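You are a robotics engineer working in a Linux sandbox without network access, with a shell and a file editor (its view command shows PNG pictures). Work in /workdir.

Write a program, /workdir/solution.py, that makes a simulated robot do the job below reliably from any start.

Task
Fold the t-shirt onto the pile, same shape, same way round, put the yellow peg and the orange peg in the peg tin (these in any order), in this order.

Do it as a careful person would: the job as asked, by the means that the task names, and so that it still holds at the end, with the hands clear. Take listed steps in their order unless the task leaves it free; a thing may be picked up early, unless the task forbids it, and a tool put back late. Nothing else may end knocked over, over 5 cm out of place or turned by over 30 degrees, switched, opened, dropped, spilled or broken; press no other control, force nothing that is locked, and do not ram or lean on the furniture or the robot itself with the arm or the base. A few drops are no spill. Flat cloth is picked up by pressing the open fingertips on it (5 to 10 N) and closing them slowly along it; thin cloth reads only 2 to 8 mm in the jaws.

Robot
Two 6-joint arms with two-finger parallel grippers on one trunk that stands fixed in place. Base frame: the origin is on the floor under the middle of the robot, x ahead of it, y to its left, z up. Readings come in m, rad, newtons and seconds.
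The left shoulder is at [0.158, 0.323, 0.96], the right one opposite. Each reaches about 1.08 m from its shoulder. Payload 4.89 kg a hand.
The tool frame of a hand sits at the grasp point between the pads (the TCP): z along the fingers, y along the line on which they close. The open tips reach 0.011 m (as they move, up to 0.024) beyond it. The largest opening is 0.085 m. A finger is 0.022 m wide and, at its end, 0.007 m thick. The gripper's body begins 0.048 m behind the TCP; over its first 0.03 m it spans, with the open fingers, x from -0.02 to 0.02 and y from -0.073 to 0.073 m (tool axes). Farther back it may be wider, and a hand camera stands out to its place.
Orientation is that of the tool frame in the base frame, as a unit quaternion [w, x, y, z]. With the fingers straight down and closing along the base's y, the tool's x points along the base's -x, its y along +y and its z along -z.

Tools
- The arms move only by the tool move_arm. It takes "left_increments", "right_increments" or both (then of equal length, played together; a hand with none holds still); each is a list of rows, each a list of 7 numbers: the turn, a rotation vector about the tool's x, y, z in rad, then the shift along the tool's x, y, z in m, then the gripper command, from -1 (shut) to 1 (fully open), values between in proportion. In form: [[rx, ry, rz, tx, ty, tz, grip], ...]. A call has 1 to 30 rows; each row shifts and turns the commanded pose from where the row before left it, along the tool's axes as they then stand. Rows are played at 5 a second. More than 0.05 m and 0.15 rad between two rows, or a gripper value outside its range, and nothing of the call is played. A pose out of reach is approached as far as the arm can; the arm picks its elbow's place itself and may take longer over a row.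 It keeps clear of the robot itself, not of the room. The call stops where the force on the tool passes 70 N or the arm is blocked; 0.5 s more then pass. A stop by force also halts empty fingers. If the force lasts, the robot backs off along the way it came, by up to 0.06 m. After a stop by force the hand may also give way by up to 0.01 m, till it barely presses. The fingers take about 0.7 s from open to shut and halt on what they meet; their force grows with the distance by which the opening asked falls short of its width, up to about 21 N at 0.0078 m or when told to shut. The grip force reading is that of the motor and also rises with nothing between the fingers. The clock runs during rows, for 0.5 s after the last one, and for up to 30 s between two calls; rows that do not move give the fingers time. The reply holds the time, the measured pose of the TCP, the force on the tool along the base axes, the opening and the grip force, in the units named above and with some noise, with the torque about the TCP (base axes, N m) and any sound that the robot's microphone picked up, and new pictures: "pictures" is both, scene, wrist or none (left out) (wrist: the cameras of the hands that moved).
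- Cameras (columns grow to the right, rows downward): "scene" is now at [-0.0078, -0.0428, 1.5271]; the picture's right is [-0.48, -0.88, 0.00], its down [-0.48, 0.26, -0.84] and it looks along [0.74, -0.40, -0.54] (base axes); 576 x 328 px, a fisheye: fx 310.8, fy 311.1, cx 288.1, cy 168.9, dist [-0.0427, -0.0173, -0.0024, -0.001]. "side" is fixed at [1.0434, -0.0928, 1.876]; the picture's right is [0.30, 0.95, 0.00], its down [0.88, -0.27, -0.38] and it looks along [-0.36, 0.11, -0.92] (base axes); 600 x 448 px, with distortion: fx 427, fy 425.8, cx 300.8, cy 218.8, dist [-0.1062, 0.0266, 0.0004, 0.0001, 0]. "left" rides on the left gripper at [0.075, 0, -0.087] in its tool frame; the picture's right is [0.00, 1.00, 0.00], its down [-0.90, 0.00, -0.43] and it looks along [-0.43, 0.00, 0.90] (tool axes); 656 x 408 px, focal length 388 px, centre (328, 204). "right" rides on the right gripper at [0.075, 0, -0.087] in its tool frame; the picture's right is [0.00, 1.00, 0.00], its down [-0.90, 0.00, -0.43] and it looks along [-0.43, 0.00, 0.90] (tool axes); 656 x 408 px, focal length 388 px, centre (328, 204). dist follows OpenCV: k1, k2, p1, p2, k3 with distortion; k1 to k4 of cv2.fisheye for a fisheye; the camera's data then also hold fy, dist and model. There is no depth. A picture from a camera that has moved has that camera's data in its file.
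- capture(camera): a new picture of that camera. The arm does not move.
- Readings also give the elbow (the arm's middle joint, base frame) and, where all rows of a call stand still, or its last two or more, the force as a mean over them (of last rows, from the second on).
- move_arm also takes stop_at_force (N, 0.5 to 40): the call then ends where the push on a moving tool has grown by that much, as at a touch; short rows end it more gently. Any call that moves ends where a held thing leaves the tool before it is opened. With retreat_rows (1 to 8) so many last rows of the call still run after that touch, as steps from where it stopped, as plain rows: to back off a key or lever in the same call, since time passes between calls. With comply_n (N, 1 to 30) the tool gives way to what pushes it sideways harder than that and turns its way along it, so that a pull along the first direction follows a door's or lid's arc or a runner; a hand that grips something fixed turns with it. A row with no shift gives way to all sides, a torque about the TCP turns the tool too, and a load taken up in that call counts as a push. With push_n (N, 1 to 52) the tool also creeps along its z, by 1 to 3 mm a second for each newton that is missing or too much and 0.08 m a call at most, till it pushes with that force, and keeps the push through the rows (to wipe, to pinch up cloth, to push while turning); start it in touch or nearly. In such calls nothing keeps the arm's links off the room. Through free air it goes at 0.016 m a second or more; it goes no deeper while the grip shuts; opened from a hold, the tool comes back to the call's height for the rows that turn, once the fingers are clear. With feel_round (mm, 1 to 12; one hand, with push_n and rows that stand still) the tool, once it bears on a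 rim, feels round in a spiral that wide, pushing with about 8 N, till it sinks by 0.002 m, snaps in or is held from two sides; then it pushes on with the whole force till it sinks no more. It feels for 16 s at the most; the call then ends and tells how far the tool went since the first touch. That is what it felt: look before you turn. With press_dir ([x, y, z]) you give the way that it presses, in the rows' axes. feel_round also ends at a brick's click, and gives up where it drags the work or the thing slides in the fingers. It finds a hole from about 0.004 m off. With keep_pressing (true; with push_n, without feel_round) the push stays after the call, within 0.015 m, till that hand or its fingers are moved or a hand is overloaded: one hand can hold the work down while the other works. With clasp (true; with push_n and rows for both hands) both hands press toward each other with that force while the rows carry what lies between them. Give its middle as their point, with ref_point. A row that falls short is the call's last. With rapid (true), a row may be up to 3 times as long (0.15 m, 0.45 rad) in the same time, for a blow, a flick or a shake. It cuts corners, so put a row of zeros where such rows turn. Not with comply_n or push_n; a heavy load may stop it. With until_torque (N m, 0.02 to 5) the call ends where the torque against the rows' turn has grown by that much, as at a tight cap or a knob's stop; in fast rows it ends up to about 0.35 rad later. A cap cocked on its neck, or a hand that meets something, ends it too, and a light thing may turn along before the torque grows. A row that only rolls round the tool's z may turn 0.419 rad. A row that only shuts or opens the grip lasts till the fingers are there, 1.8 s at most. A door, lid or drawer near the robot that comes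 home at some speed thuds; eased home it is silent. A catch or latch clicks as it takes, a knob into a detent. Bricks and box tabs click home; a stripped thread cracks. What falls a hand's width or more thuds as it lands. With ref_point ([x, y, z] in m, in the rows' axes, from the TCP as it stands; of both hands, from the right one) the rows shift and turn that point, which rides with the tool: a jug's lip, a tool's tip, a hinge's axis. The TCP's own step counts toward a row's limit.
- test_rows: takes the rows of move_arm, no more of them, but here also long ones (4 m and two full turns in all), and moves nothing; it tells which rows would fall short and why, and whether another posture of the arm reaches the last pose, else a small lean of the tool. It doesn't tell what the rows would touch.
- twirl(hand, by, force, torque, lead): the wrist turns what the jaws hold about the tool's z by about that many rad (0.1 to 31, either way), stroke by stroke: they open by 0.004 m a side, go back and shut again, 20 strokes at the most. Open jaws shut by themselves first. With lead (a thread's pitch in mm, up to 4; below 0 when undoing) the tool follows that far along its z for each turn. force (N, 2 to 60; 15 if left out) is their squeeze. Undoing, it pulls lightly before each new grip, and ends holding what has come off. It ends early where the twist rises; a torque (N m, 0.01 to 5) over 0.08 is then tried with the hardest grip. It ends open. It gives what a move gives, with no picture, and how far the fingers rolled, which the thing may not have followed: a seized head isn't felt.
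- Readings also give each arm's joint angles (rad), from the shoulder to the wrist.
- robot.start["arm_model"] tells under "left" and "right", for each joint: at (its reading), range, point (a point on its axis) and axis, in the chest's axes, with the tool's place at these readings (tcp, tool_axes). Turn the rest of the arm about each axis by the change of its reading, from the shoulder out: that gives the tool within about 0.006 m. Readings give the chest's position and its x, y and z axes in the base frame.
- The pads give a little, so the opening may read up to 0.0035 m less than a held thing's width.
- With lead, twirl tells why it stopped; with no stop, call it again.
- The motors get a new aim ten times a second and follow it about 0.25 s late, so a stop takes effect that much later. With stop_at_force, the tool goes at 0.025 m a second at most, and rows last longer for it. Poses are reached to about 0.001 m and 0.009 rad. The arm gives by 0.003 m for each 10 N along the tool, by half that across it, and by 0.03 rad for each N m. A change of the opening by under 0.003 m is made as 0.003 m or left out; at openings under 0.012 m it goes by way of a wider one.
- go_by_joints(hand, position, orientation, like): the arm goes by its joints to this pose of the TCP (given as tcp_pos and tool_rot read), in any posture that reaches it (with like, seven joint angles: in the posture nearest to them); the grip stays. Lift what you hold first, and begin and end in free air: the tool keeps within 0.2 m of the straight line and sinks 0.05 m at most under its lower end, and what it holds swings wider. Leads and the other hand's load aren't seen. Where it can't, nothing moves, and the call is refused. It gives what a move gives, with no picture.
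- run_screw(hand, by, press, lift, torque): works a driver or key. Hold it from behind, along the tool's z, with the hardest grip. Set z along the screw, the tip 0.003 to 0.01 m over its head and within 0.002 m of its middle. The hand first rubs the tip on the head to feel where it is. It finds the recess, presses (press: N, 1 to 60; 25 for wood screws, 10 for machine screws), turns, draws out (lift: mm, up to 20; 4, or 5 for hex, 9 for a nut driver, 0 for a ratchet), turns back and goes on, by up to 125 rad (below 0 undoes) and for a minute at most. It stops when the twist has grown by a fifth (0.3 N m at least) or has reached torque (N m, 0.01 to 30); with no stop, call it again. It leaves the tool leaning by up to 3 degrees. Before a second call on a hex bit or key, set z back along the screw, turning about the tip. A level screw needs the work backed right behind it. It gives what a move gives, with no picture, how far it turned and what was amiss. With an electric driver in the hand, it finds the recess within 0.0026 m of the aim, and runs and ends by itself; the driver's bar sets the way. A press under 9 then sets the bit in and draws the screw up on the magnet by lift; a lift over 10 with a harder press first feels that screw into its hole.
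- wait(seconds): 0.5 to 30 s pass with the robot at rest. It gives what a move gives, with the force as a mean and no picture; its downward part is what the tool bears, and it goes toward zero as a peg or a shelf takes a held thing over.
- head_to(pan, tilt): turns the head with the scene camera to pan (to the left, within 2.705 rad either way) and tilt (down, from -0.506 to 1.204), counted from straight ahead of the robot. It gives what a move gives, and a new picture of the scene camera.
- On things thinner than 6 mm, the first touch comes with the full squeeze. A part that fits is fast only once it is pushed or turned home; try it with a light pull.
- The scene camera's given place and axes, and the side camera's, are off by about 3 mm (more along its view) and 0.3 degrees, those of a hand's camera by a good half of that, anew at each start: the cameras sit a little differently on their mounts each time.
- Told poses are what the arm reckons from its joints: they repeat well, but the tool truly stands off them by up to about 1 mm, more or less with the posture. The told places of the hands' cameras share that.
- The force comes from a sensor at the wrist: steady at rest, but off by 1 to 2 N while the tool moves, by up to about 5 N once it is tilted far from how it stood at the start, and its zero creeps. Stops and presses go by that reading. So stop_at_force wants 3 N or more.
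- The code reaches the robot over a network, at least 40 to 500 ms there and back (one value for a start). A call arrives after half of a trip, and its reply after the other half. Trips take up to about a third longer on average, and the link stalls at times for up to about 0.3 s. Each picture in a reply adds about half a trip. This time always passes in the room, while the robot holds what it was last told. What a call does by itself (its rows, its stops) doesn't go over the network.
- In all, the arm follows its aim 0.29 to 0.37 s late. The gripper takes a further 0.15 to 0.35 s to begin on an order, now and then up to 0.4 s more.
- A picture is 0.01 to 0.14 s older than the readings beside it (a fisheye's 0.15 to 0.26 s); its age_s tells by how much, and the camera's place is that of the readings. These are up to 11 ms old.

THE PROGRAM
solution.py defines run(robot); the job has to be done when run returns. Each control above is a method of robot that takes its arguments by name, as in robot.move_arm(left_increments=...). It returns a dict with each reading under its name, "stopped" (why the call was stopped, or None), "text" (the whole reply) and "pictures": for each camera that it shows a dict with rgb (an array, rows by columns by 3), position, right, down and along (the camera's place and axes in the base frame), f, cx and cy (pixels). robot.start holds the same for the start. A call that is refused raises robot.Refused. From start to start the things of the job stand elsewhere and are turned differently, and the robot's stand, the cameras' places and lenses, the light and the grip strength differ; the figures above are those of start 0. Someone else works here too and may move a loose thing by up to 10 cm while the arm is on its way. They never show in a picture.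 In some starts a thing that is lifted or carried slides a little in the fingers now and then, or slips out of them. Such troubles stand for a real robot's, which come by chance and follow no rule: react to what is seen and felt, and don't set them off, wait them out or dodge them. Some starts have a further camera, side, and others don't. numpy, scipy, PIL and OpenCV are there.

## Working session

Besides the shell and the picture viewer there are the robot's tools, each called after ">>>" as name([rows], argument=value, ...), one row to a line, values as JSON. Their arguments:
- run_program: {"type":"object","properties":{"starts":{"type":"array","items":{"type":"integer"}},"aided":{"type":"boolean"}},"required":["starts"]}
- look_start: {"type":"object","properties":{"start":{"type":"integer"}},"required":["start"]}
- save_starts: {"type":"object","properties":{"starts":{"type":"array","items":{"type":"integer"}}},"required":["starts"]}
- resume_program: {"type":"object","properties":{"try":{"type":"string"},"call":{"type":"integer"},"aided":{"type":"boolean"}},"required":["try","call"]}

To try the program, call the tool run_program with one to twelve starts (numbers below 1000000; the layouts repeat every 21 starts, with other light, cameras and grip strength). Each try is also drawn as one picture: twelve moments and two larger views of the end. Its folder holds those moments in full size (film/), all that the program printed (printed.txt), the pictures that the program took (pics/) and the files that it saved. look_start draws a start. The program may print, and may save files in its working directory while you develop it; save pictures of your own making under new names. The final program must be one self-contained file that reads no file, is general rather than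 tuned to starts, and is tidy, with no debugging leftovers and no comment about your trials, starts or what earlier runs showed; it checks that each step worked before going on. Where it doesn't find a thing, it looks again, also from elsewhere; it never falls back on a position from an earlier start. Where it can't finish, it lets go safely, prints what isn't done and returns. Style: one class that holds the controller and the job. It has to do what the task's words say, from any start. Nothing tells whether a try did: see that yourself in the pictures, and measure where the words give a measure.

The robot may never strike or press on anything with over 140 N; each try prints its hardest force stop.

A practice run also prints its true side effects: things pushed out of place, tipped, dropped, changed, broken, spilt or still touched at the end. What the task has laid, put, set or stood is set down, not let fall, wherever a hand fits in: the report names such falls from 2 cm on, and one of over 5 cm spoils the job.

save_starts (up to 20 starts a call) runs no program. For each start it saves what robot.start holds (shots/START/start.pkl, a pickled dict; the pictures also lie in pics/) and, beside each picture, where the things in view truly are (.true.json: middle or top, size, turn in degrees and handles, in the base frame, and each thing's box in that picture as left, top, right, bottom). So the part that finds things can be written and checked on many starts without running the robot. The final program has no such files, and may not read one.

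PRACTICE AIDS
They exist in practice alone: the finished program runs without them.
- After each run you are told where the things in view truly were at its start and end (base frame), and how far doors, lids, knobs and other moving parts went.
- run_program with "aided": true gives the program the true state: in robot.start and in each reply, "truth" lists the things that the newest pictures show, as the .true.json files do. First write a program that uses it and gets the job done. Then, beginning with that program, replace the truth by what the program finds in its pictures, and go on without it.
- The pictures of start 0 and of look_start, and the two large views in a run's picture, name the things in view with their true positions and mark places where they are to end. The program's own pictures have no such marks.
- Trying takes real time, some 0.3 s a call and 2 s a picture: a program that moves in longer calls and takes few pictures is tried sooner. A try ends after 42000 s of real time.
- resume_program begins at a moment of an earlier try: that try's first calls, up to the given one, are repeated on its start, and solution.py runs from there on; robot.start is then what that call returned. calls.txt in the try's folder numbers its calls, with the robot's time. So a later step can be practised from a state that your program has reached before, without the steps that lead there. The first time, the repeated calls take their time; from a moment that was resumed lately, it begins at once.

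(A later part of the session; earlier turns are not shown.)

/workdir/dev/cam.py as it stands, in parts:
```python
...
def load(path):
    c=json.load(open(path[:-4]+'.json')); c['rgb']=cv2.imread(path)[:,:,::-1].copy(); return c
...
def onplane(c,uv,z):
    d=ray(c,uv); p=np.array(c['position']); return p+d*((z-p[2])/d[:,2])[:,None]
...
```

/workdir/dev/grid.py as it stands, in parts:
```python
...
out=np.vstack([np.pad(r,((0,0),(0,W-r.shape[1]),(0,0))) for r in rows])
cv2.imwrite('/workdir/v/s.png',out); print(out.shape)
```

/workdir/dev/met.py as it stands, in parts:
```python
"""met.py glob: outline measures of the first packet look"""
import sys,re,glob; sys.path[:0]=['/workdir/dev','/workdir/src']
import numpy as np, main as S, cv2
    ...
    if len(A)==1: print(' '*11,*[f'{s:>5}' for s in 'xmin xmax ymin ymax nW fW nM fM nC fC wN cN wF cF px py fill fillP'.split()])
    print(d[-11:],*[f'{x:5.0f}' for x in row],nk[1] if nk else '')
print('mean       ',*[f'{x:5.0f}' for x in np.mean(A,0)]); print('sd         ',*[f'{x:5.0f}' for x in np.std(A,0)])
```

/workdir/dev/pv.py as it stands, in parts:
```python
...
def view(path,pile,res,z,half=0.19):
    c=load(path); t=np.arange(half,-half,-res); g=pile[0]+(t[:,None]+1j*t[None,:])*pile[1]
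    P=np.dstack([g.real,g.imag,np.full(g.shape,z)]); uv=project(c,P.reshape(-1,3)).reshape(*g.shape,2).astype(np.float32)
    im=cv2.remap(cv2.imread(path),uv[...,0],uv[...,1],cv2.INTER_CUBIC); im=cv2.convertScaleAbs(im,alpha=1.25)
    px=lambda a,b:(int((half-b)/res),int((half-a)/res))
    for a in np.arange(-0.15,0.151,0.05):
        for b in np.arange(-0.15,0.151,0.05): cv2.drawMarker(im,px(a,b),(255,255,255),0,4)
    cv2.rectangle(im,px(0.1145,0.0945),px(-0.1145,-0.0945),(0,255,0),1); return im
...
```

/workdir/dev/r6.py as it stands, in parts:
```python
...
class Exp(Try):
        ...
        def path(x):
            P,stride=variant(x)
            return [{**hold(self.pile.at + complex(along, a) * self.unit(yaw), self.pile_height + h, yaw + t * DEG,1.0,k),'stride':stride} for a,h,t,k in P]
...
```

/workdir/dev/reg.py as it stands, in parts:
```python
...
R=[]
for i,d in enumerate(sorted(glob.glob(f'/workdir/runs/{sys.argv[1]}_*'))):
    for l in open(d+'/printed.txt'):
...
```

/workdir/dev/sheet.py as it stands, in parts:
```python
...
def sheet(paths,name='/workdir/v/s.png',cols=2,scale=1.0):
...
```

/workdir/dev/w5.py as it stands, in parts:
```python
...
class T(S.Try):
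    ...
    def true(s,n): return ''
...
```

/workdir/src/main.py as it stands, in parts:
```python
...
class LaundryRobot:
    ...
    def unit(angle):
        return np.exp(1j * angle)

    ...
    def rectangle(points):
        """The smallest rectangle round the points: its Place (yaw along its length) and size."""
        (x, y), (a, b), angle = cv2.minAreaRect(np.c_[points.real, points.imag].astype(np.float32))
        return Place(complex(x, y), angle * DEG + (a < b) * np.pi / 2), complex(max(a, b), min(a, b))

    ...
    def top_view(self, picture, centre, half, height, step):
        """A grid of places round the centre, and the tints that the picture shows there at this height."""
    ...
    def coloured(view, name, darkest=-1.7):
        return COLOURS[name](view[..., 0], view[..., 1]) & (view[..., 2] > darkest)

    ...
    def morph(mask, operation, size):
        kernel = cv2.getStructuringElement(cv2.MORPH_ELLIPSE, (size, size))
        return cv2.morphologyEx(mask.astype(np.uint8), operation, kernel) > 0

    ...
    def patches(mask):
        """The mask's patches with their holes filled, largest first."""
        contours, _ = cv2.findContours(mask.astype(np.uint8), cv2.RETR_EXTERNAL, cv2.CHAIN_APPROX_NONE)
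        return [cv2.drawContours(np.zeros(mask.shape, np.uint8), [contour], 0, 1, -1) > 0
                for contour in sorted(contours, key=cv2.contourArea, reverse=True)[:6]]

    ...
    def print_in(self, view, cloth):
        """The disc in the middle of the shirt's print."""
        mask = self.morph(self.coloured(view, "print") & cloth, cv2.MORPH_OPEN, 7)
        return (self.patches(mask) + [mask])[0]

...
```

>>> run_program(starts=[105,2101,42002,630003,114,1063,777005,217,3161,84015,357017,924019])

```text
start 105: the program ran to its end; ended at 362 s after 141 calls; force stops 0; side effects: none; picture: runs/019_start105/film.png
truly, at the start (base frame, m): sky blue t-shirt middle [0.887, -0.327, 0.766], its own corners (two of the hem, then the upper outer ends) [[0.903, -0.338, 0.741], [0.883, -0.274, 0.741], [0.871, -0.234, 0.745], [0.934, -0.414, 0.741]], the middle of its top edge [0.914, -0.215, 0.741], 24% lying open; yellow peg middle [1.012, 0.034, 0.748], turned 162.0 degrees; peg tin top [0.823, 0.038, 0.744], turned -107.0 degrees; orange peg middle [0.934, 0.26, 0.748], turned 30.0 degrees
truly, at the end (base frame, m): sky blue t-shirt middle [0.897, -0.589, 0.795], its own corners (two of the hem, then the upper outer ends) [[0.996, -0.525, 0.783], [0.995, -0.597, 0.783], [0.899, -0.556, 0.798], [0.949, -0.588, 0.782]], the middle of its top edge [1.006, -0.564, 0.792], 28% lying open; yellow peg middle [0.819, 0.055, 0.752], turned 70.0 degrees; peg tin top [0.829, 0.034, 0.744], turned -107.0 degrees; orange peg middle [0.836, 0.013, 0.752], turned -107.0 degrees

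start 2101: the program ran to its end; ended at 315 s after 139 calls; force stops 0; side effects: none; picture: runs/019_start2101/film.png
truly, at the start (base frame, m): sky blue t-shirt middle [0.782, -0.306, 0.766], its own corners (two of the hem, then the upper outer ends) [[0.801, -0.311, 0.741], [0.762, -0.256, 0.741], [0.738, -0.222, 0.745], [0.854, -0.374, 0.741]], the middle of its top edge [0.773, -0.191, 0.741], 24% lying open; yellow peg middle [0.676, 0.266, 0.748], turned -65.0 degrees; peg tin top [0.697, 0.089, 0.744], turned -99.0 degrees; orange peg middle [1.034, 0.155, 0.748], turned 164.0 degrees; peg tin middle [0.697, 0.089, 0.76], turned -99.0 degrees; folded red t-shirt middle [0.78, -0.532, 0.771], turned -94.0 degrees; folded white t-shirt middle [0.778, -0.544, 0.75], turned -97.0 degrees
truly, at the end (base frame, m): sky blue t-shirt middle [0.761, -0.524, 0.795], its own corners (two of the hem, then the upper outer ends) [[0.884, -0.516, 0.788], [0.84, -0.565, 0.783], [0.779, -0.501, 0.791], [0.805, -0.538, 0.782]], the middle of its top edge [0.877, -0.533, 0.797], 27% lying open; yellow peg middle [0.674, 0.107, 0.752], turned -103.0 degrees; peg tin top [0.693, 0.091, 0.744], turned -98.0 degrees; orange peg middle [0.699, 0.066, 0.752], turned 81.0 degrees; folded red t-shirt middle [0.765, -0.523, 0.771], turned -97.0 degrees; folded white t-shirt middle [0.767, -0.531, 0.75], turned -97.0 degrees

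start 42002: the program ran to its end; ended at 322 s after 142 calls; force stops 0; side effects: none; picture: runs/019_start42002/film.png
truly, at the start (base frame, m): sky blue t-shirt middle [0.785, -0.31, 0.766], its own corners (two of the hem, then the upper outer ends) [[0.804, -0.309, 0.741], [0.75, -0.27, 0.741], [0.716, -0.245, 0.745], [0.875, -0.352, 0.741]], the middle of its top edge [0.739, -0.205, 0.741], 24% lying open; yellow peg middle [0.791, 0.285, 0.748], turned -144.0 degrees; peg tin top [0.769, 0.086, 0.744], turned -2.0 degrees; orange peg middle [0.901, 0.107, 0.748], turned -37.0 degrees; peg tin middle [0.769, 0.086, 0.76], turned -2.0 degrees
truly, at the end (base frame, m): sky blue t-shirt middle [0.833, -0.563, 0.797], its own corners (two of the hem, then the upper outer ends) [[0.941, -0.525, 0.785], [0.887, -0.612, 0.788], [0.847, -0.527, 0.792], [0.866, -0.567, 0.785]], the middle of its top edge [0.944, -0.552, 0.781], 27% lying open; yellow peg middle [0.75, 0.071, 0.752], turned 171.0 degrees; peg tin top [0.769, 0.088, 0.744], turned -2.0 degrees; orange peg middle [0.787, 0.102, 0.752], turned -3.0 degrees

start 630003: the program ran to its end; ended at 314 s after 141 calls; force stops 0; side effects: none; picture: runs/019_start630003/film.png
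truly, at the start (base frame, m): sky blue t-shirt middle [0.895, -0.098, 0.766], its own corners (two of the hem, then the upper outer ends) [[0.913, -0.103, 0.741], [0.874, -0.048, 0.741], [0.849, -0.014, 0.745], [0.967, -0.165, 0.741]], the middle of its top edge [0.884, 0.017, 0.741], 24% lying open; yellow peg middle [0.865, 0.452, 0.748], turned 115.0 degrees; peg tin top [0.791, 0.293, 0.744], turned -105.0 degrees; orange peg middle [0.902, 0.266, 0.748], turned -40.0 degrees; peg tin middle [0.791, 0.293, 0.76], turned -105.0 degrees; folded red t-shirt middle [0.931, -0.415, 0.771], turned -98.0 degrees; folded white t-shirt middle [0.929, -0.429, 0.75], turned -100.0 degrees
truly, at the end (base frame, m): sky blue t-shirt middle [0.912, -0.43, 0.795], its own corners (two of the hem, then the upper outer ends) [[1.031, -0.418, 0.783], [0.996, -0.474, 0.783], [0.93, -0.396, 0.79], [0.956, -0.455, 0.782]], the middle of its top edge [1.028, -0.44, 0.8], 27% lying open; yellow peg middle [0.769, 0.318, 0.752], turned -109.0 degrees; peg tin top [0.783, 0.296, 0.744], turned -105.0 degrees; orange peg middle [0.79, 0.276, 0.752], turned 77.0 degrees

start 114: the program ran to its end; ended at 341 s after 145 calls; force stops 0; side effects: none; picture: runs/019_start114/film.png
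truly, at the start (base frame, m): sky blue t-shirt middle [0.554, -0.524, 0.766], its own corners (two of the hem, then the upper outer ends) [[0.566, -0.539, 0.741], [0.568, -0.473, 0.741], [0.568, -0.43, 0.745], [0.571, -0.622, 0.741]], the middle of its top edge [0.615, -0.427, 0.741], 24% lying open; yellow peg middle [1.036, -0.305, 0.748], turned -161.0 degrees; peg tin top [0.706, -0.243, 0.744], turned -132.0 degrees; orange peg middle [0.709, -0.406, 0.748], turned 11.0 degrees; folded red t-shirt middle [0.323, -0.804, 0.771], turned -160.0 degrees; folded white t-shirt middle [0.317, -0.801, 0.75], turned -162.0 degrees; peg tin middle [0.706, -0.243, 0.76], turned -132.0 degrees
truly, at the end (base frame, m): sky blue t-shirt middle [0.323, -0.787, 0.796], its own corners (two of the hem, then the upper outer ends) [[0.393, -0.872, 0.783], [0.333, -0.875, 0.783], [0.355, -0.793, 0.791], [0.311, -0.831, 0.783]], the middle of its top edge [0.363, -0.883, 0.786], 28% lying open; yellow peg middle [0.704, -0.22, 0.752], turned -137.0 degrees; peg tin top [0.707, -0.243, 0.744], turned -132.0 degrees; orange peg middle [0.704, -0.266, 0.752], turned 47.0 degrees; folded red t-shirt middle [0.327, -0.794, 0.771], turned -161.0 degrees; folded white t-shirt middle [0.326, -0.792, 0.75], turned -163.0 degrees

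start 1063: the program ran to its end; ended at 375 s after 168 calls; force stops 0; side effects: none; picture: runs/019_start1063/film.png
truly, at the start (base frame, m): sky blue t-shirt middle [0.953, -0.149, 0.766], its own corners (two of the hem, then the upper outer ends) [[0.97, -0.156, 0.741], [0.938, -0.098, 0.741], [0.916, -0.062, 0.745], [1.017, -0.224, 0.741]], the middle of its top edge [0.955, -0.034, 0.741], 24% lying open; yellow peg middle [0.931, 0.486, 0.748], turned -154.0 degrees; peg tin top [0.912, 0.183, 0.744], turned -112.0 degrees; orange peg middle [0.876, 0.344, 0.748], turned -80.0 degrees
truly, at the end (base frame, m): sky blue t-shirt middle [0.918, -0.485, 0.793], its own corners (two of the hem, then the upper outer ends) [[1.009, -0.415, 0.783], [1.002, -0.501, 0.783], [0.919, -0.441, 0.791], [0.967, -0.483, 0.784]], the middle of its top edge [1.035, -0.484, 0.783], 28% lying open; yellow peg middle [0.905, 0.203, 0.752], turned -116.0 degrees; peg tin top [0.913, 0.18, 0.744], turned -112.0 degrees; orange peg middle [0.918, 0.158, 0.752], turned 70.0 degrees

start 777005: the program ran to its end; ended at 325 s after 128 calls; force stops 0; side effects: none; picture: runs/019_start777005/film.png
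truly, at the start (base frame, m): sky blue t-shirt middle [0.896, -0.154, 0.766], its own corners (two of the hem, then the upper outer ends) [[0.914, -0.158, 0.741], [0.872, -0.106, 0.741], [0.844, -0.074, 0.745], [0.973, -0.216, 0.741]], the middle of its top edge [0.877, -0.04, 0.741], 24% lying open; yellow peg middle [0.783, 0.45, 0.748], turned -79.0 degrees; peg tin top [0.903, 0.18, 0.744], turned -54.0 degrees; orange peg middle [0.944, 0.319, 0.748], turned -99.0 degrees; peg tin middle [0.903, 0.18, 0.76], turned -54.0 degrees
truly, at the end (base frame, m): sky blue t-shirt middle [0.882, -0.473, 0.794], its own corners (two of the hem, then the upper outer ends) [[0.985, -0.427, 0.784], [0.972, -0.492, 0.783], [0.912, -0.446, 0.789], [0.906, -0.488, 0.782]], the middle of its top edge [0.998, -0.453, 0.793], 29% lying open; yellow peg middle [0.882, 0.187, 0.752], turned -57.0 degrees; peg tin top [0.907, 0.182, 0.744], turned -54.0 degrees; orange peg middle [0.929, 0.175, 0.752], turned 127.0 degrees

start 217: the program ran to its end; ended at 363 s after 144 calls; force stops 0; side effects: none; picture: runs/019_start217/film.png
truly, at the start (base frame, m): sky blue t-shirt middle [0.852, -0.238, 0.766], its own corners (two of the hem, then the upper outer ends) [[0.865, -0.251, 0.741], [0.858, -0.185, 0.741], [0.853, -0.143, 0.745], [0.881, -0.332, 0.741]], the middle of its top edge [0.899, -0.133, 0.741], 24% lying open; yellow peg middle [1.052, 0.146, 0.748], turned 8.0 degrees; peg tin top [0.828, 0.095, 0.744], turned -81.0 degrees; orange peg middle [0.828, 0.271, 0.748], turned 149.0 degrees; peg tin middle [0.828, 0.095, 0.76], turned -81.0 degrees
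truly, at the end (base frame, m): sky blue t-shirt middle [0.878, -0.536, 0.794], its own corners (two of the hem, then the upper outer ends) [[0.99, -0.506, 0.785], [0.959, -0.575, 0.783], [0.884, -0.511, 0.791], [0.936, -0.546, 0.782]], the middle of its top edge [0.995, -0.558, 0.789], 28% lying open; yellow peg middle [0.811, 0.113, 0.752], turned -84.0 degrees; peg tin top [0.83, 0.096, 0.744], turned -81.0 degrees; orange peg middle [0.847, 0.082, 0.752], turned 100.0 degrees

start 3161: the program ran to its end; ended at 294 s after 130 calls; force stops 0; side effects: none; picture: runs/019_start3161/film.png
truly, at the start (base frame, m): sky blue t-shirt middle [0.853, -0.146, 0.766], its own corners (two of the hem, then the upper outer ends) [[0.869, -0.156, 0.741], [0.847, -0.093, 0.741], [0.832, -0.054, 0.745], [0.904, -0.231, 0.741]], the middle of its top edge [0.875, -0.033, 0.741], 24% lying open; yellow peg middle [0.951, 0.327, 0.748], turned 18.0 degrees; peg tin top [0.788, 0.264, 0.744], turned -104.0 degrees; orange peg middle [0.96, 0.134, 0.748], turned 63.0 degrees; peg tin middle [0.788, 0.264, 0.76], turned -104.0 degrees; folded red t-shirt middle [0.856, -0.468, 0.771], turned -87.0 degrees; folded white t-shirt middle [0.856, -0.475, 0.75], turned -90.0 degrees
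truly, at the end (base frame, m): sky blue t-shirt middle [0.838, -0.473, 0.793], its own corners (two of the hem, then the upper outer ends) [[0.953, -0.433, 0.783], [0.927, -0.501, 0.783], [0.849, -0.426, 0.791], [0.887, -0.5, 0.782]], the middle of its top edge [0.949, -0.481, 0.795], 27% lying open; yellow peg middle [0.774, 0.281, 0.752], turned 76.0 degrees; peg tin top [0.786, 0.263, 0.744], turned -104.0 degrees; orange peg middle [0.796, 0.241, 0.752], turned -103.0 degrees

start 84015: the program ran to its end; ended at 311 s after 140 calls; force stops 0; side effects: none; picture: runs/019_start84015/film.png
truly, at the start (base frame, m): sky blue t-shirt middle [0.872, -0.326, 0.766], its own corners (two of the hem, then the upper outer ends) [[0.89, -0.333, 0.741], [0.859, -0.274, 0.741], [0.838, -0.237, 0.745], [0.935, -0.402, 0.741]], the middle of its top edge [0.877, -0.211, 0.741], 24% lying open; yellow peg middle [0.878, -0.022, 0.748], turned 146.0 degrees; peg tin top [0.793, 0.183, 0.744], turned -73.0 degrees; orange peg middle [1.084, 0.223, 0.748], turned -129.0 degrees; peg tin middle [0.793, 0.183, 0.76], turned -73.0 degrees
truly, at the end (base frame, m): sky blue t-shirt middle [0.869, -0.579, 0.795], its own corners (two of the hem, then the upper outer ends) [[0.982, -0.581, 0.783], [0.94, -0.617, 0.785], [0.871, -0.549, 0.792], [0.925, -0.611, 0.782]], the middle of its top edge [0.972, -0.602, 0.787], 27% lying open; yellow peg middle [0.775, 0.198, 0.752], turned 106.0 degrees; peg tin top [0.795, 0.184, 0.744], turned -73.0 degrees; orange peg middle [0.815, 0.171, 0.752], turned 108.0 degrees

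start 357017: the program ran to its end; ended at 239 s after 117 calls; force stops 0; side effects: none; picture: runs/019_start357017/film.png
truly, at the start (base frame, m): sky blue t-shirt middle [0.926, -0.134, 0.766], its own corners (two of the hem, then the upper outer ends) [[0.945, -0.135, 0.741], [0.895, -0.091, 0.741], [0.863, -0.063, 0.745], [1.011, -0.184, 0.741]], the middle of its top edge [0.89, -0.025, 0.741], 24% lying open; yellow peg middle [0.951, 0.266, 0.748], turned -10.0 degrees; peg tin top [0.801, 0.47, 0.744], turned -65.0 degrees; orange peg middle [0.853, 0.216, 0.748], turned 59.0 degrees; peg tin middle [0.801, 0.47, 0.76], turned -65.0 degrees
truly, at the end (base frame, m): sky blue t-shirt middle [0.922, -0.384, 0.794], its own corners (two of the hem, then the upper outer ends) [[1.032, -0.358, 0.792], [1.002, -0.425, 0.783], [0.952, -0.352, 0.791], [0.962, -0.409, 0.783]], the middle of its top edge [1.042, -0.379, 0.786], 28% lying open; yellow peg middle [0.775, 0.481, 0.752], turned -70.0 degrees; peg tin top [0.8, 0.47, 0.744], turned -65.0 degrees; orange peg middle [0.819, 0.459, 0.752], turned -67.0 degrees

start 924019: the program ran to its end; ended at 308 s after 143 calls; force stops 0; side effects: none; picture: runs/019_start924019/film.png
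truly, at the start (base frame, m): sky blue t-shirt middle [0.804, -0.301, 0.766], its own corners (two of the hem, then the upper outer ends) [[0.822, -0.308, 0.741], [0.791, -0.249, 0.741], [0.77, -0.212, 0.745], [0.867, -0.377, 0.741]], the middle of its top edge [0.809, -0.186, 0.741], 24% lying open; yellow peg middle [0.972, 0.296, 0.748], turned -161.0 degrees; peg tin top [0.676, 0.199, 0.744], turned -81.0 degrees; orange peg middle [0.776, 0.07, 0.748], turned 46.0 degrees; peg tin middle [0.676, 0.199, 0.76], turned -81.0 degrees
truly, at the end (base frame, m): sky blue t-shirt middle [0.803, -0.593, 0.795], its own corners (two of the hem, then the upper outer ends) [[0.887, -0.516, 0.784], [0.888, -0.578, 0.783], [0.808, -0.561, 0.794], [0.853, -0.601, 0.782]], the middle of its top edge [0.904, -0.537, 0.788], 28% lying open; yellow peg middle [0.651, 0.216, 0.752], turned 98.0 degrees; peg tin top [0.671, 0.2, 0.744], turned -81.0 degrees; orange peg middle [0.686, 0.184, 0.752], turned -82.0 degrees; peg tin middle [0.671, 0.2, 0.76], turned -81.0 degrees
```

```bash
cd /workdir; cmp solution.py src/main.py && echo solution is main; for d in runs/019_*; do echo "$d: $(grep -v 'stops so far' $d/printed.txt | grep -v '^\s*$' | head -3 | cut -c1-200)"; done; cat > dev/fin.py <<'P'
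"""fin.py batch: measure the packet against the pile from the program's own pictures (no logs needed)"""
import sys,glob,re; sys.path[:0]=['/workdir/dev','/workdir/src']
import numpy as np, cv2, main as S
from cam import load, onplane; from pv import view; from sheet import sheet
class T(S.LaundryRobot):
    def __init__(s): s.table_z=0.74; s.places={}; s.origin=0j; s.inward=1+0j
def pic(f): return {k:np.array(v) if isinstance(v,list) else v for k,v in load(f).items()}
first=[];last=[];A=[]
print(' '*8,*[f'{s:>5}' for s in 'xmin xmax ymin ymax len wid px py fill pileL pileW'.split()])
for d in sorted(glob.glob(f'/workdir/runs/{sys.argv[1]}_*'),key=lambda d:int(d.split('start')[1])):
    t=T(); n=d.split('start')[1]; piles=[]; packs=[]
    for f in sorted(glob.glob(d+'/pics/*_right.png')+glob.glob(d+'/pics/*_left.png'))[2:]:
        p=pic(f); c=onplane(p,[[328,190]],0.77)[0]; c=complex(c[0],c[1])
        g,v=t.top_view(p,c,0.25,0.03,0.0015)
        r=t.patches(t.morph(t.morph(t.coloured(v,'pile'),cv2.MORPH_CLOSE,5),cv2.MORPH_OPEN,5))
        b=t.patches(t.morph(t.coloured(v,'shirt'),cv2.MORPH_OPEN,5))
        for q in r[:2]:
            if 0.036<q.sum()*0.0015**2<0.05 and abs(g[q].mean()-c)<0.1: piles.append((f,t.rectangle(g[q]),g[q]))
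        if b and f.endswith('right.png') and piles:
            pl,size=t.rectangle(g[b[0]])
            if 0.034<b[0].sum()*0.0015**2<0.062 and size.real<0.3 and size.imag>0.18 and abs(pl.at-c)<0.08 and (packs or abs(pl.at-piles[-1][1][0].at)<0.06): packs.append((f,len(piles)))
    if not packs: print(n,'no packet'); continue
    f,k=packs[0]; (at,yaw),size=piles[k-1][1]; loc=(piles[k-1][2]-at)/t.unit(yaw); mid=loc.real[abs(loc.imag)<0.02]
    yaw+=0 if mid.max()+mid.min()<0 else np.pi
    p=pic(f); g,v=t.top_view(p,at,0.2,0.055,0.001); cl=t.patches(t.morph(t.coloured(v,'shirt'),cv2.MORPH_OPEN,5))[0]
    L=(g[cl]-at)/t.unit(yaw)*1000; D=((g[t.print_in(v,cl)]-at)/t.unit(yaw)*1000).mean(); _,sz=t.rectangle(L)
    row=[L.real.min(),L.real.max(),L.imag.min(),L.imag.max(),np.ptp(L.real),np.ptp(L.imag),D.real,D.imag,100*len(L)/sz.real/sz.imag,size.real*1000,size.imag*1000]; A.append(row)
    print(f'{n:>8}',*[f'{x:5.0f}' for x in row],piles[k-1][0][-13:-4],f[-13:-4],packs[-1][0][-13:-4])
    im=view(f,(at,t.unit(yaw)),0.0009,0.797,0.17); cv2.putText(im,n,(3,14),0,0.5,(0,255,0),1); first.append(im)
    im=cv2.imread(packs[-1][0]); im=cv2.resize(im,None,fx=0.575,fy=0.575); cv2.putText(im,n,(3,14),0,0.5,(0,255,0),1)
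    tin=cv2.resize(cv2.imread(sorted(glob.glob(d+'/pics/*_right.png')+glob.glob(d+'/pics/*_left.png'))[-1]),None,fx=0.575,fy=0.575); last.append(np.vstack([im,tin]))
print('    mean',*[f'{x:5.0f}' for x in np.mean(A,0)])
import shutil
sheet(last,cols=4); shutil.copy('/workdir/v/s.png','/workdir/v/last.png'); sheet(first,cols=4)
P
python dev/fin.py 019
```

```text
solution is main
runs/019_start105: 
runs/019_start1063: 
runs/019_start114: 
runs/019_start2101: 
runs/019_start217: 
runs/019_start3161: 
runs/019_start357017: 
runs/019_start42002: 
runs/019_start630003: 
runs/019_start777005: 
runs/019_start84015: 
runs/019_start924019: 
          xmin  xmax  ymin  ymax   len   wid    px    py  fill pileL pileW
     105  -117   113   -99   104   230   203   -46     5    88   219   186 105_right 121_right 140_right
     114  -112   121  -105    98   233   203   -41    -2    89   218   186 101_right 133_right 143_right
     217  -116   125  -100    99   241   199   -34     8    88   218   185 092_right 124_right 133_right
    1063  -129    98  -114    90   227   205   -57   -15    89   217   185 109_right 130_right 157_right
    2101  -121   116   -98    91   237   189   -45    16    87   217   185 090_right 107_right 126_right
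    3161  -121   116  -103    92   236   195   -44     2    89   220   186 090_right 106_right 125_right
   42002  -113   126   -92   109   239   202   -39    18    84   219   187 099_right 131_right 140_right
   84015  -116   119   -93    95   236   189   -40    21    88   219   187 099_right 115_right 129_right
  357017  -116   120  -101    96   236   197   -42     8    89   218   184 088_right 106_right 120_right
  630003  -123   107  -100    93   230   193   -52     7    87   217   185 099_right 116_right 139_right
  777005  -124   116  -108    97   240   205   -49    -2    87   218   186 093_right 112_right 126_right
  924019  -115   117   -97   101   232   198   -43     9    87   217   187 089_right 121_right 139_right
    mean  -119   116  -101    97   235   198   -44     6    88   218   186
```

View /workdir/v/s.png

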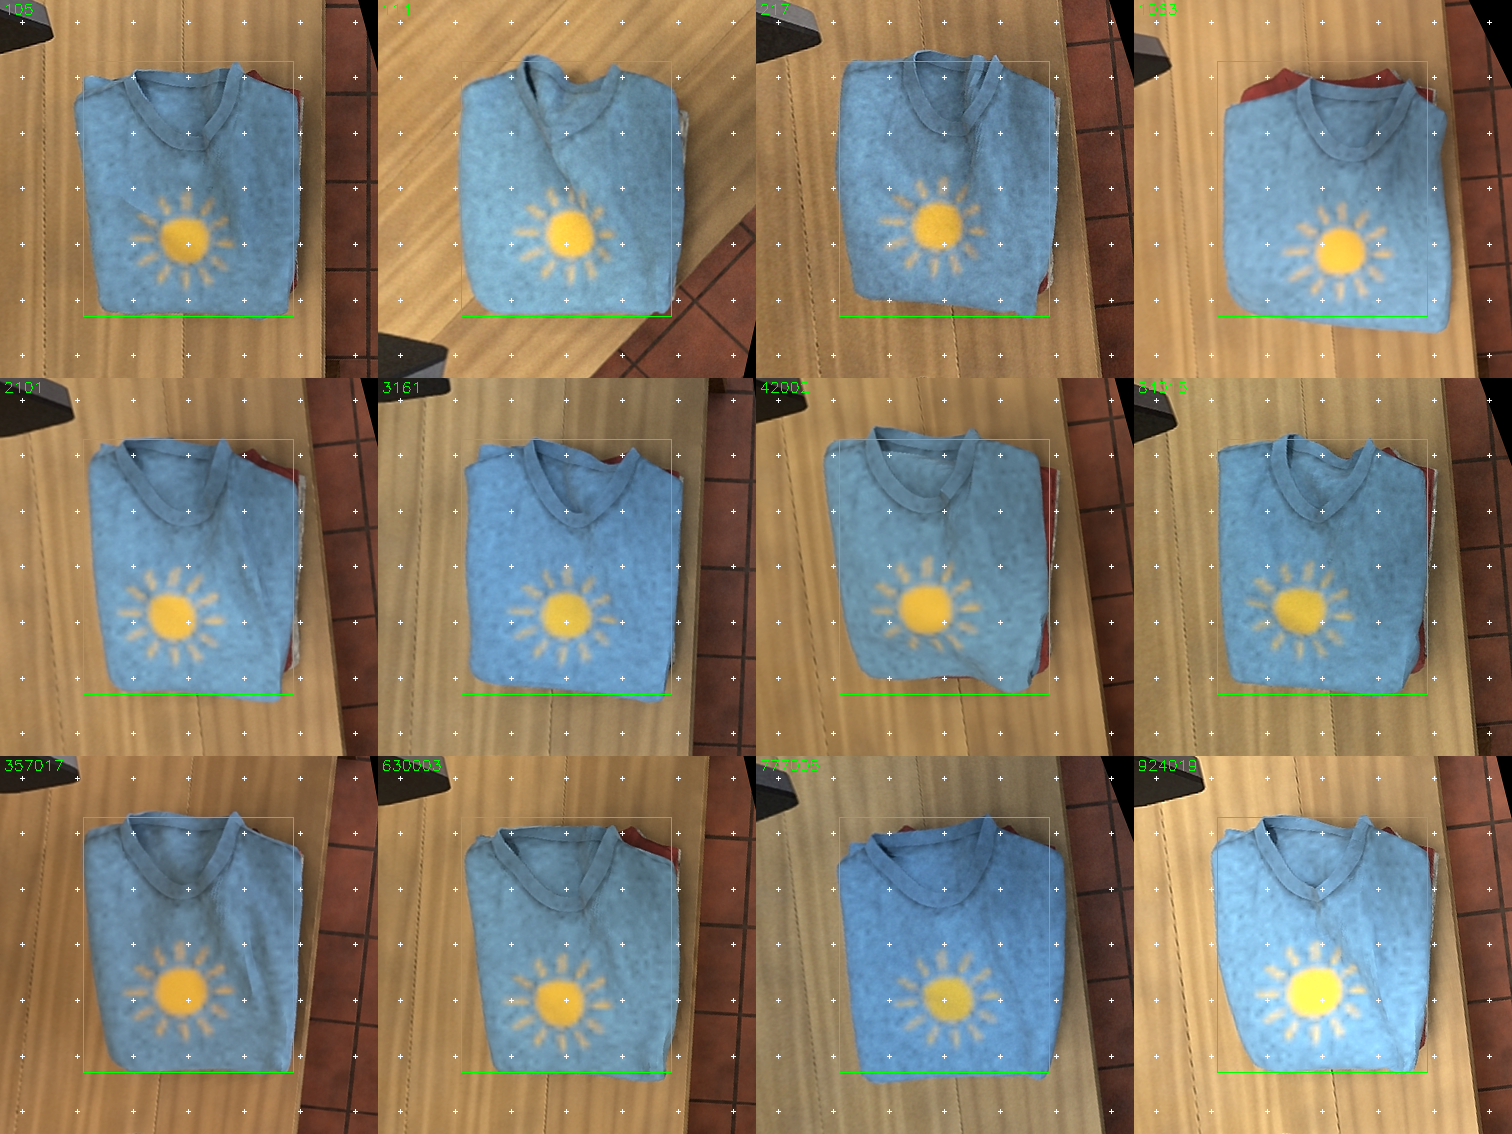

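View /workdir/v/last.png

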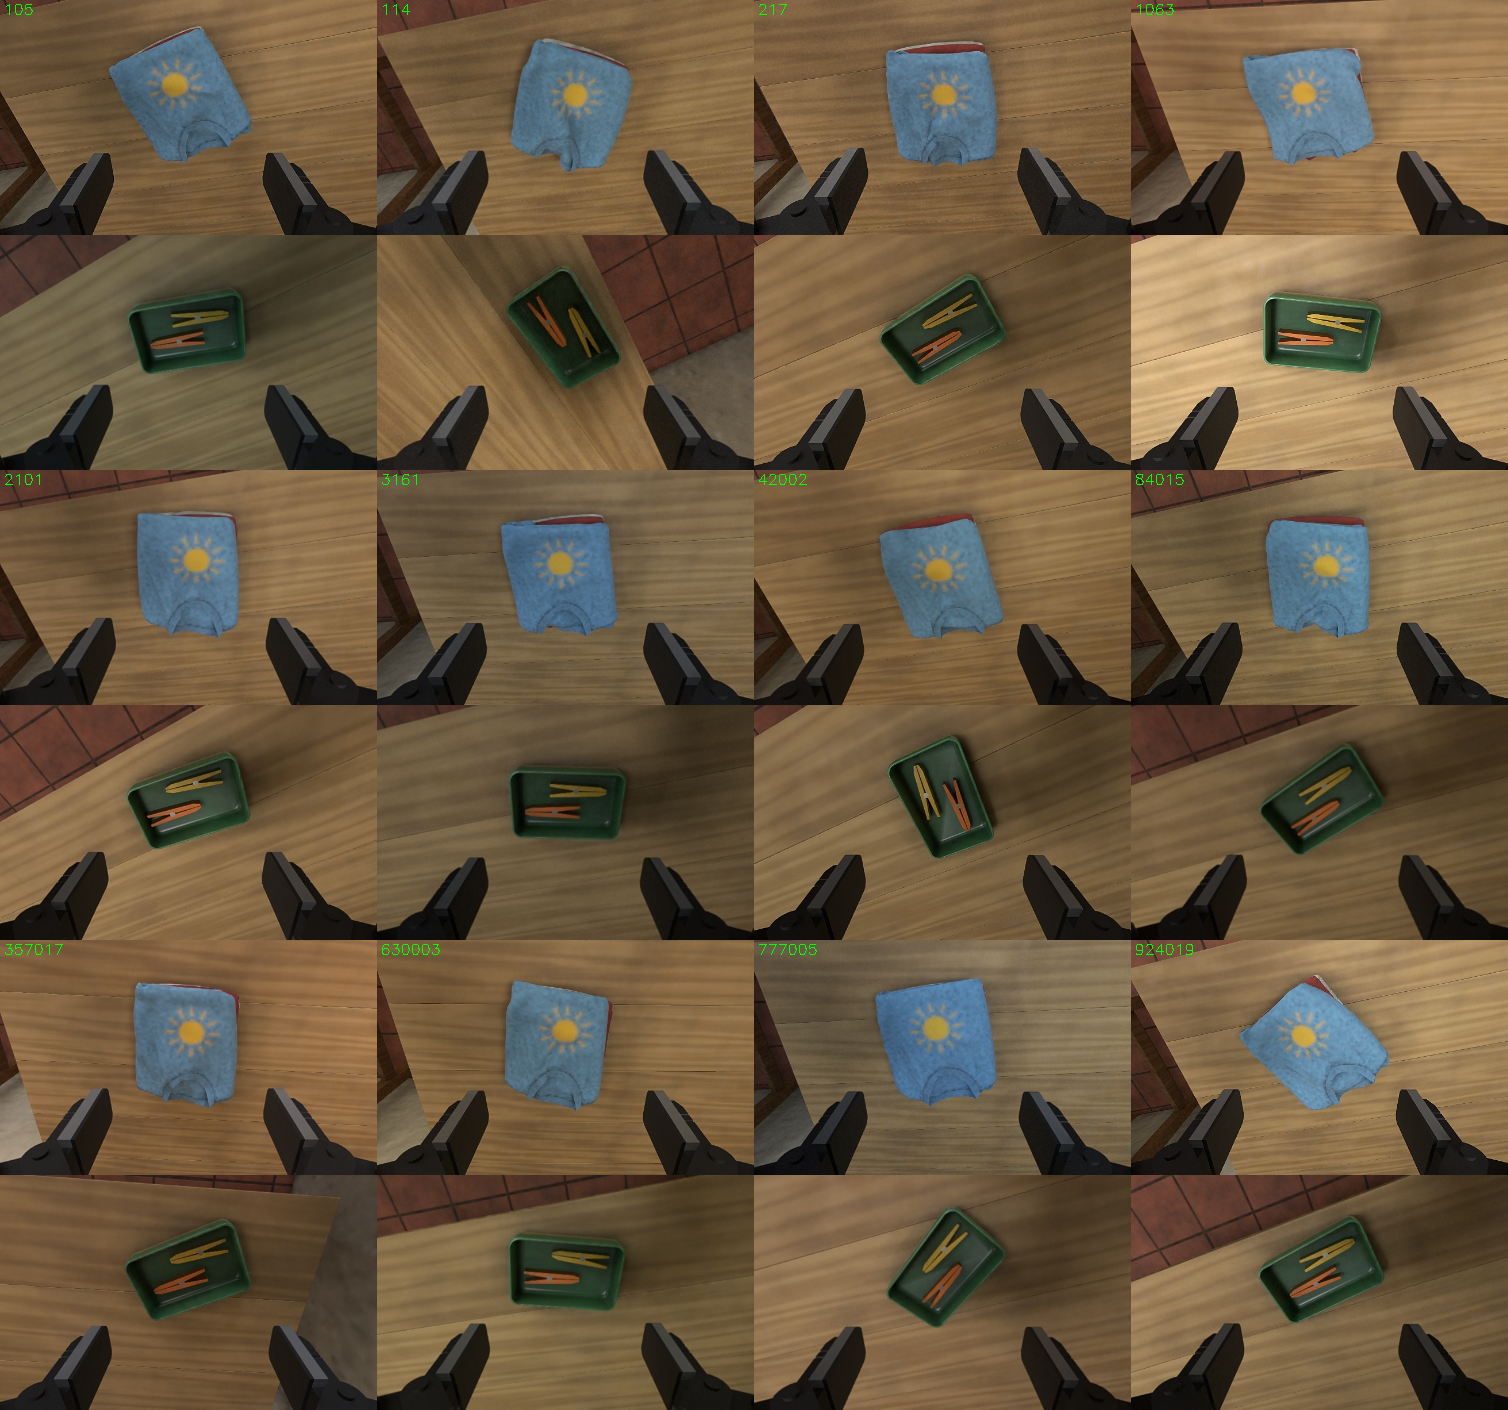

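```bash
cd /workdir; python - <<'P'
import json,glob,numpy as np
for n in range(21):
    T={}
    for f in glob.glob(f'shots/{n}/pics/*.true.json'):
        j=json.load(open(f)); 
        for t in (j if isinstance(j,list) else j.get('things',j.get('truth',[]))): T[t['name']]=t
    r=T.get('folded red t-shirt'); 
    if n==0: print({k:list(v) for k,v in T.items()})
    print(n, r and (r.get('centre'),r.get('size'),r.get('yaw')))
P
cat dev/w5.py; wc -l dev/w*.py; grep -h '>> table' runs/01[5-8]_*/printed.txt | awk '{print $(NF-1),$NF}' | grep -v '\]' | sort -k2 -n | awk 'NR%4==1'
```

```text
{'sky blue t-shirt': ['name', 'centre', 'corners', 'top_z', 'own_corners', 'lies_open', 'neck'], 'yellow peg': ['name', 'centre', 'size', 'yaw', 'tilt', 'foot_top_z'], 'peg tin': ['name', 'top', 'size', 'yaw'], 'orange peg': ['name', 'centre', 'size', 'yaw', 'tilt', 'foot_top_z']}
0 None
1 None
2 None
3 None
4 None
5 None
6 None
7 None
8 ([0.84, -0.563, 0.771], [0.189, 0.229, 0.021], -101.0)
9 ([0.323, -0.804, 0.771], [0.189, 0.229, 0.021], -160.0)
10 None
11 None
12 None
13 None
14 None
15 ([0.883, -0.582, 0.771], [0.189, 0.229, 0.021], -102.0)
16 ([0.834, -0.604, 0.771], [0.189, 0.229, 0.021], -70.0)
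17 None
18 None
19 None
20 None
"""purely kinematic dry run of the shirt steps, with arm clearance"""
import faulthandler; faulthandler.dump_traceback_later(200, exit=True)
import sys; sys.path[:0]=['/workdir/dev','/workdir']
from world import *; import solution as S, arms, copy
kw=eval('dict('+sys.argv[1]+')'); O=kw.get
S.__dict__.update({k:v for k,v in kw.items() if k.isupper()})
DEG=S.DEG
if O('n')==9:
    r=World(1,O('pa',-25)); e=0.6; r.pile[:2]=e+0.194,-0.346; r.heap=e+0.162+0.016j; r.ends=(-0.6,0.8)
    r.o={'tin':[e+0.073+0.323j,-1.52],'yellow':[e+0.352+0.51j,1.1],'orange':[e+0.19+0.209j,0.97]}
    r.d=copy.deepcopy(r.d); r.d['arm_model']['left']['point'][0]=[e-0.852,0.341,0]; r.d['arm_model']['right']['point'][0]=[e-0.262,-0.257,0]
else:
    r=World(O('n',3),O('pa',0))
    if O('pd'): r.pile[0]=r.edge0+O('pd')
class T(S.Try):
    def move(s,*steps,**o):
        cur=dict(s.aim); worst=(9,); name=sys._getframe(1).f_code.co_name+'<'+sys._getframe(2).f_code.co_name
        for st in steps:
            nxt={h:st.get(h,cur[h]) for h in HANDS}
            for t in (0.33,0.67,1):
                P={h:S.Pose(*(a+(b-a)*t for a,b in zip(cur[h],nxt[h]))) for h in HANDS}; c=arms.clearance(s,P); worst=min(worst,c+tuple(f'{p.at:.2f} z{p.height:.2f}' for p in P.values()))
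                for h,p in P.items():
                    sp=s.spare_reach(h,p); q=arms.chain(s,h,p)[1]; qq=p.yaw-s.heading(h,p.at)
                    if sp<0.0 or sp>0.6 or t==1 and h in st and (abs(qq)>2.6 or abs(p.lean)>72*DEG or O('all') and s.stage in O('all')): print(f'  ? {name} {h} at {p.at:.2f} z{p.height:.2f} spare {sp:.3f} yaw-head {qq/DEG:.0f} q6 {q/DEG:.0f} lean {p.lean/DEG:.0f}')
            cur=nxt
        if worst[0]<0.03: print(f'  ? {name} clearance {worst[0]:.3f}',worst[1:])
        return super().move(*steps,**o)
    stage='-'
    def true(s,n): return ''
    def rel(s): return ''
    def snap(s,*a): pass
    def key(s): return O('n',3)
    def opening(s,h): return 0.005 if s.stage in 'AHMY' else super().opening(h)
    def measure_table(s): s.origin=complex(r.edge0); s.inward=1+0j; s.read_aims()
    def spread_shirt(s): s.stage='A'; s.log('>> spots',s.pile_spot,s.halving_line,s.shirt_line,s.spread_spot); S.LaundryRobot.spread_shirt(s); r.heap=None
    def hem_grips(s): s.stage='H'; return {h:s.grip_pose(h,s.spread_spot.at+complex(0.26+0.04*g,0.11*g-0.04)*s.unit(s.hem_way),s.hem_way,S.PINCH_WIDTH,play=45) for h,g in S.SIDE.items()}
    def waist(s): s.stage='M'; return {h:complex(0.03 if O('n')==9 else 0.08,s.shirt_line+0.122*g) for h,g in S.SIDE.items()}
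    def middle_line(s): s.stage='Y'; s.look_at('left',s.places['shirt'],0.33,way=-np.pi/2); return S.Place(complex(0.18,s.halving_line),np.pi)
    def packet_place(s): s.stage='-'; s.look_at('right',s.pile.at,0.33); return S.Place(complex(*r.pile[:2])-s.origin,r.pile[2])
    def put_pegs_in_tin(s): pass
    def lies_neatly(s): return True
    def feel(s,st,f):
        if s.stage=='Y': s.move(st); return False
        s.move(st,stop_at_force=f); return bool(s.readings['stopped'])
T(r).do_job()
   36 dev/w1.py
   30 dev/w2.py
   40 dev/w3.py
   33 dev/w4.py
   45 dev/w5.py
   45 dev/w6.py
   49 dev/w7.py
   16 dev/wa.py
   83 dev/world.py
  377 total
(0.42286485307671434-0.4244425593418393j) -45.10668596132506
(0.4302334289154512-0.42345984886034305j) -44.54539948306154
(0.6959407277065688-0.008359984017371766j) -0.688232121514893
(0.6488961789409367-0.003732885711927353j) -0.3296000876194855
(0.7482081942605188-0.00394191039403583j) -0.30185814710285186
(0.6490564476928821-0.0023061784240347993j) -0.2035781863404017
(0.599211549546668-0.001524876388187407j) -0.145806256217371
(0.649745720645076-0.0013133325701078066j) -0.11581193764523245
(0.6498002541285641-0.0006031102821372873j) -0.05317890167804447
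(0.7499882658035295+0.0001993793100456386j) 0.015231695267251287
(0.5999607211289915+0.001001621576873003j) 0.09565398814613912
(0.5990929979639307+0.002193768761762442j) 0.20980570613167174
```

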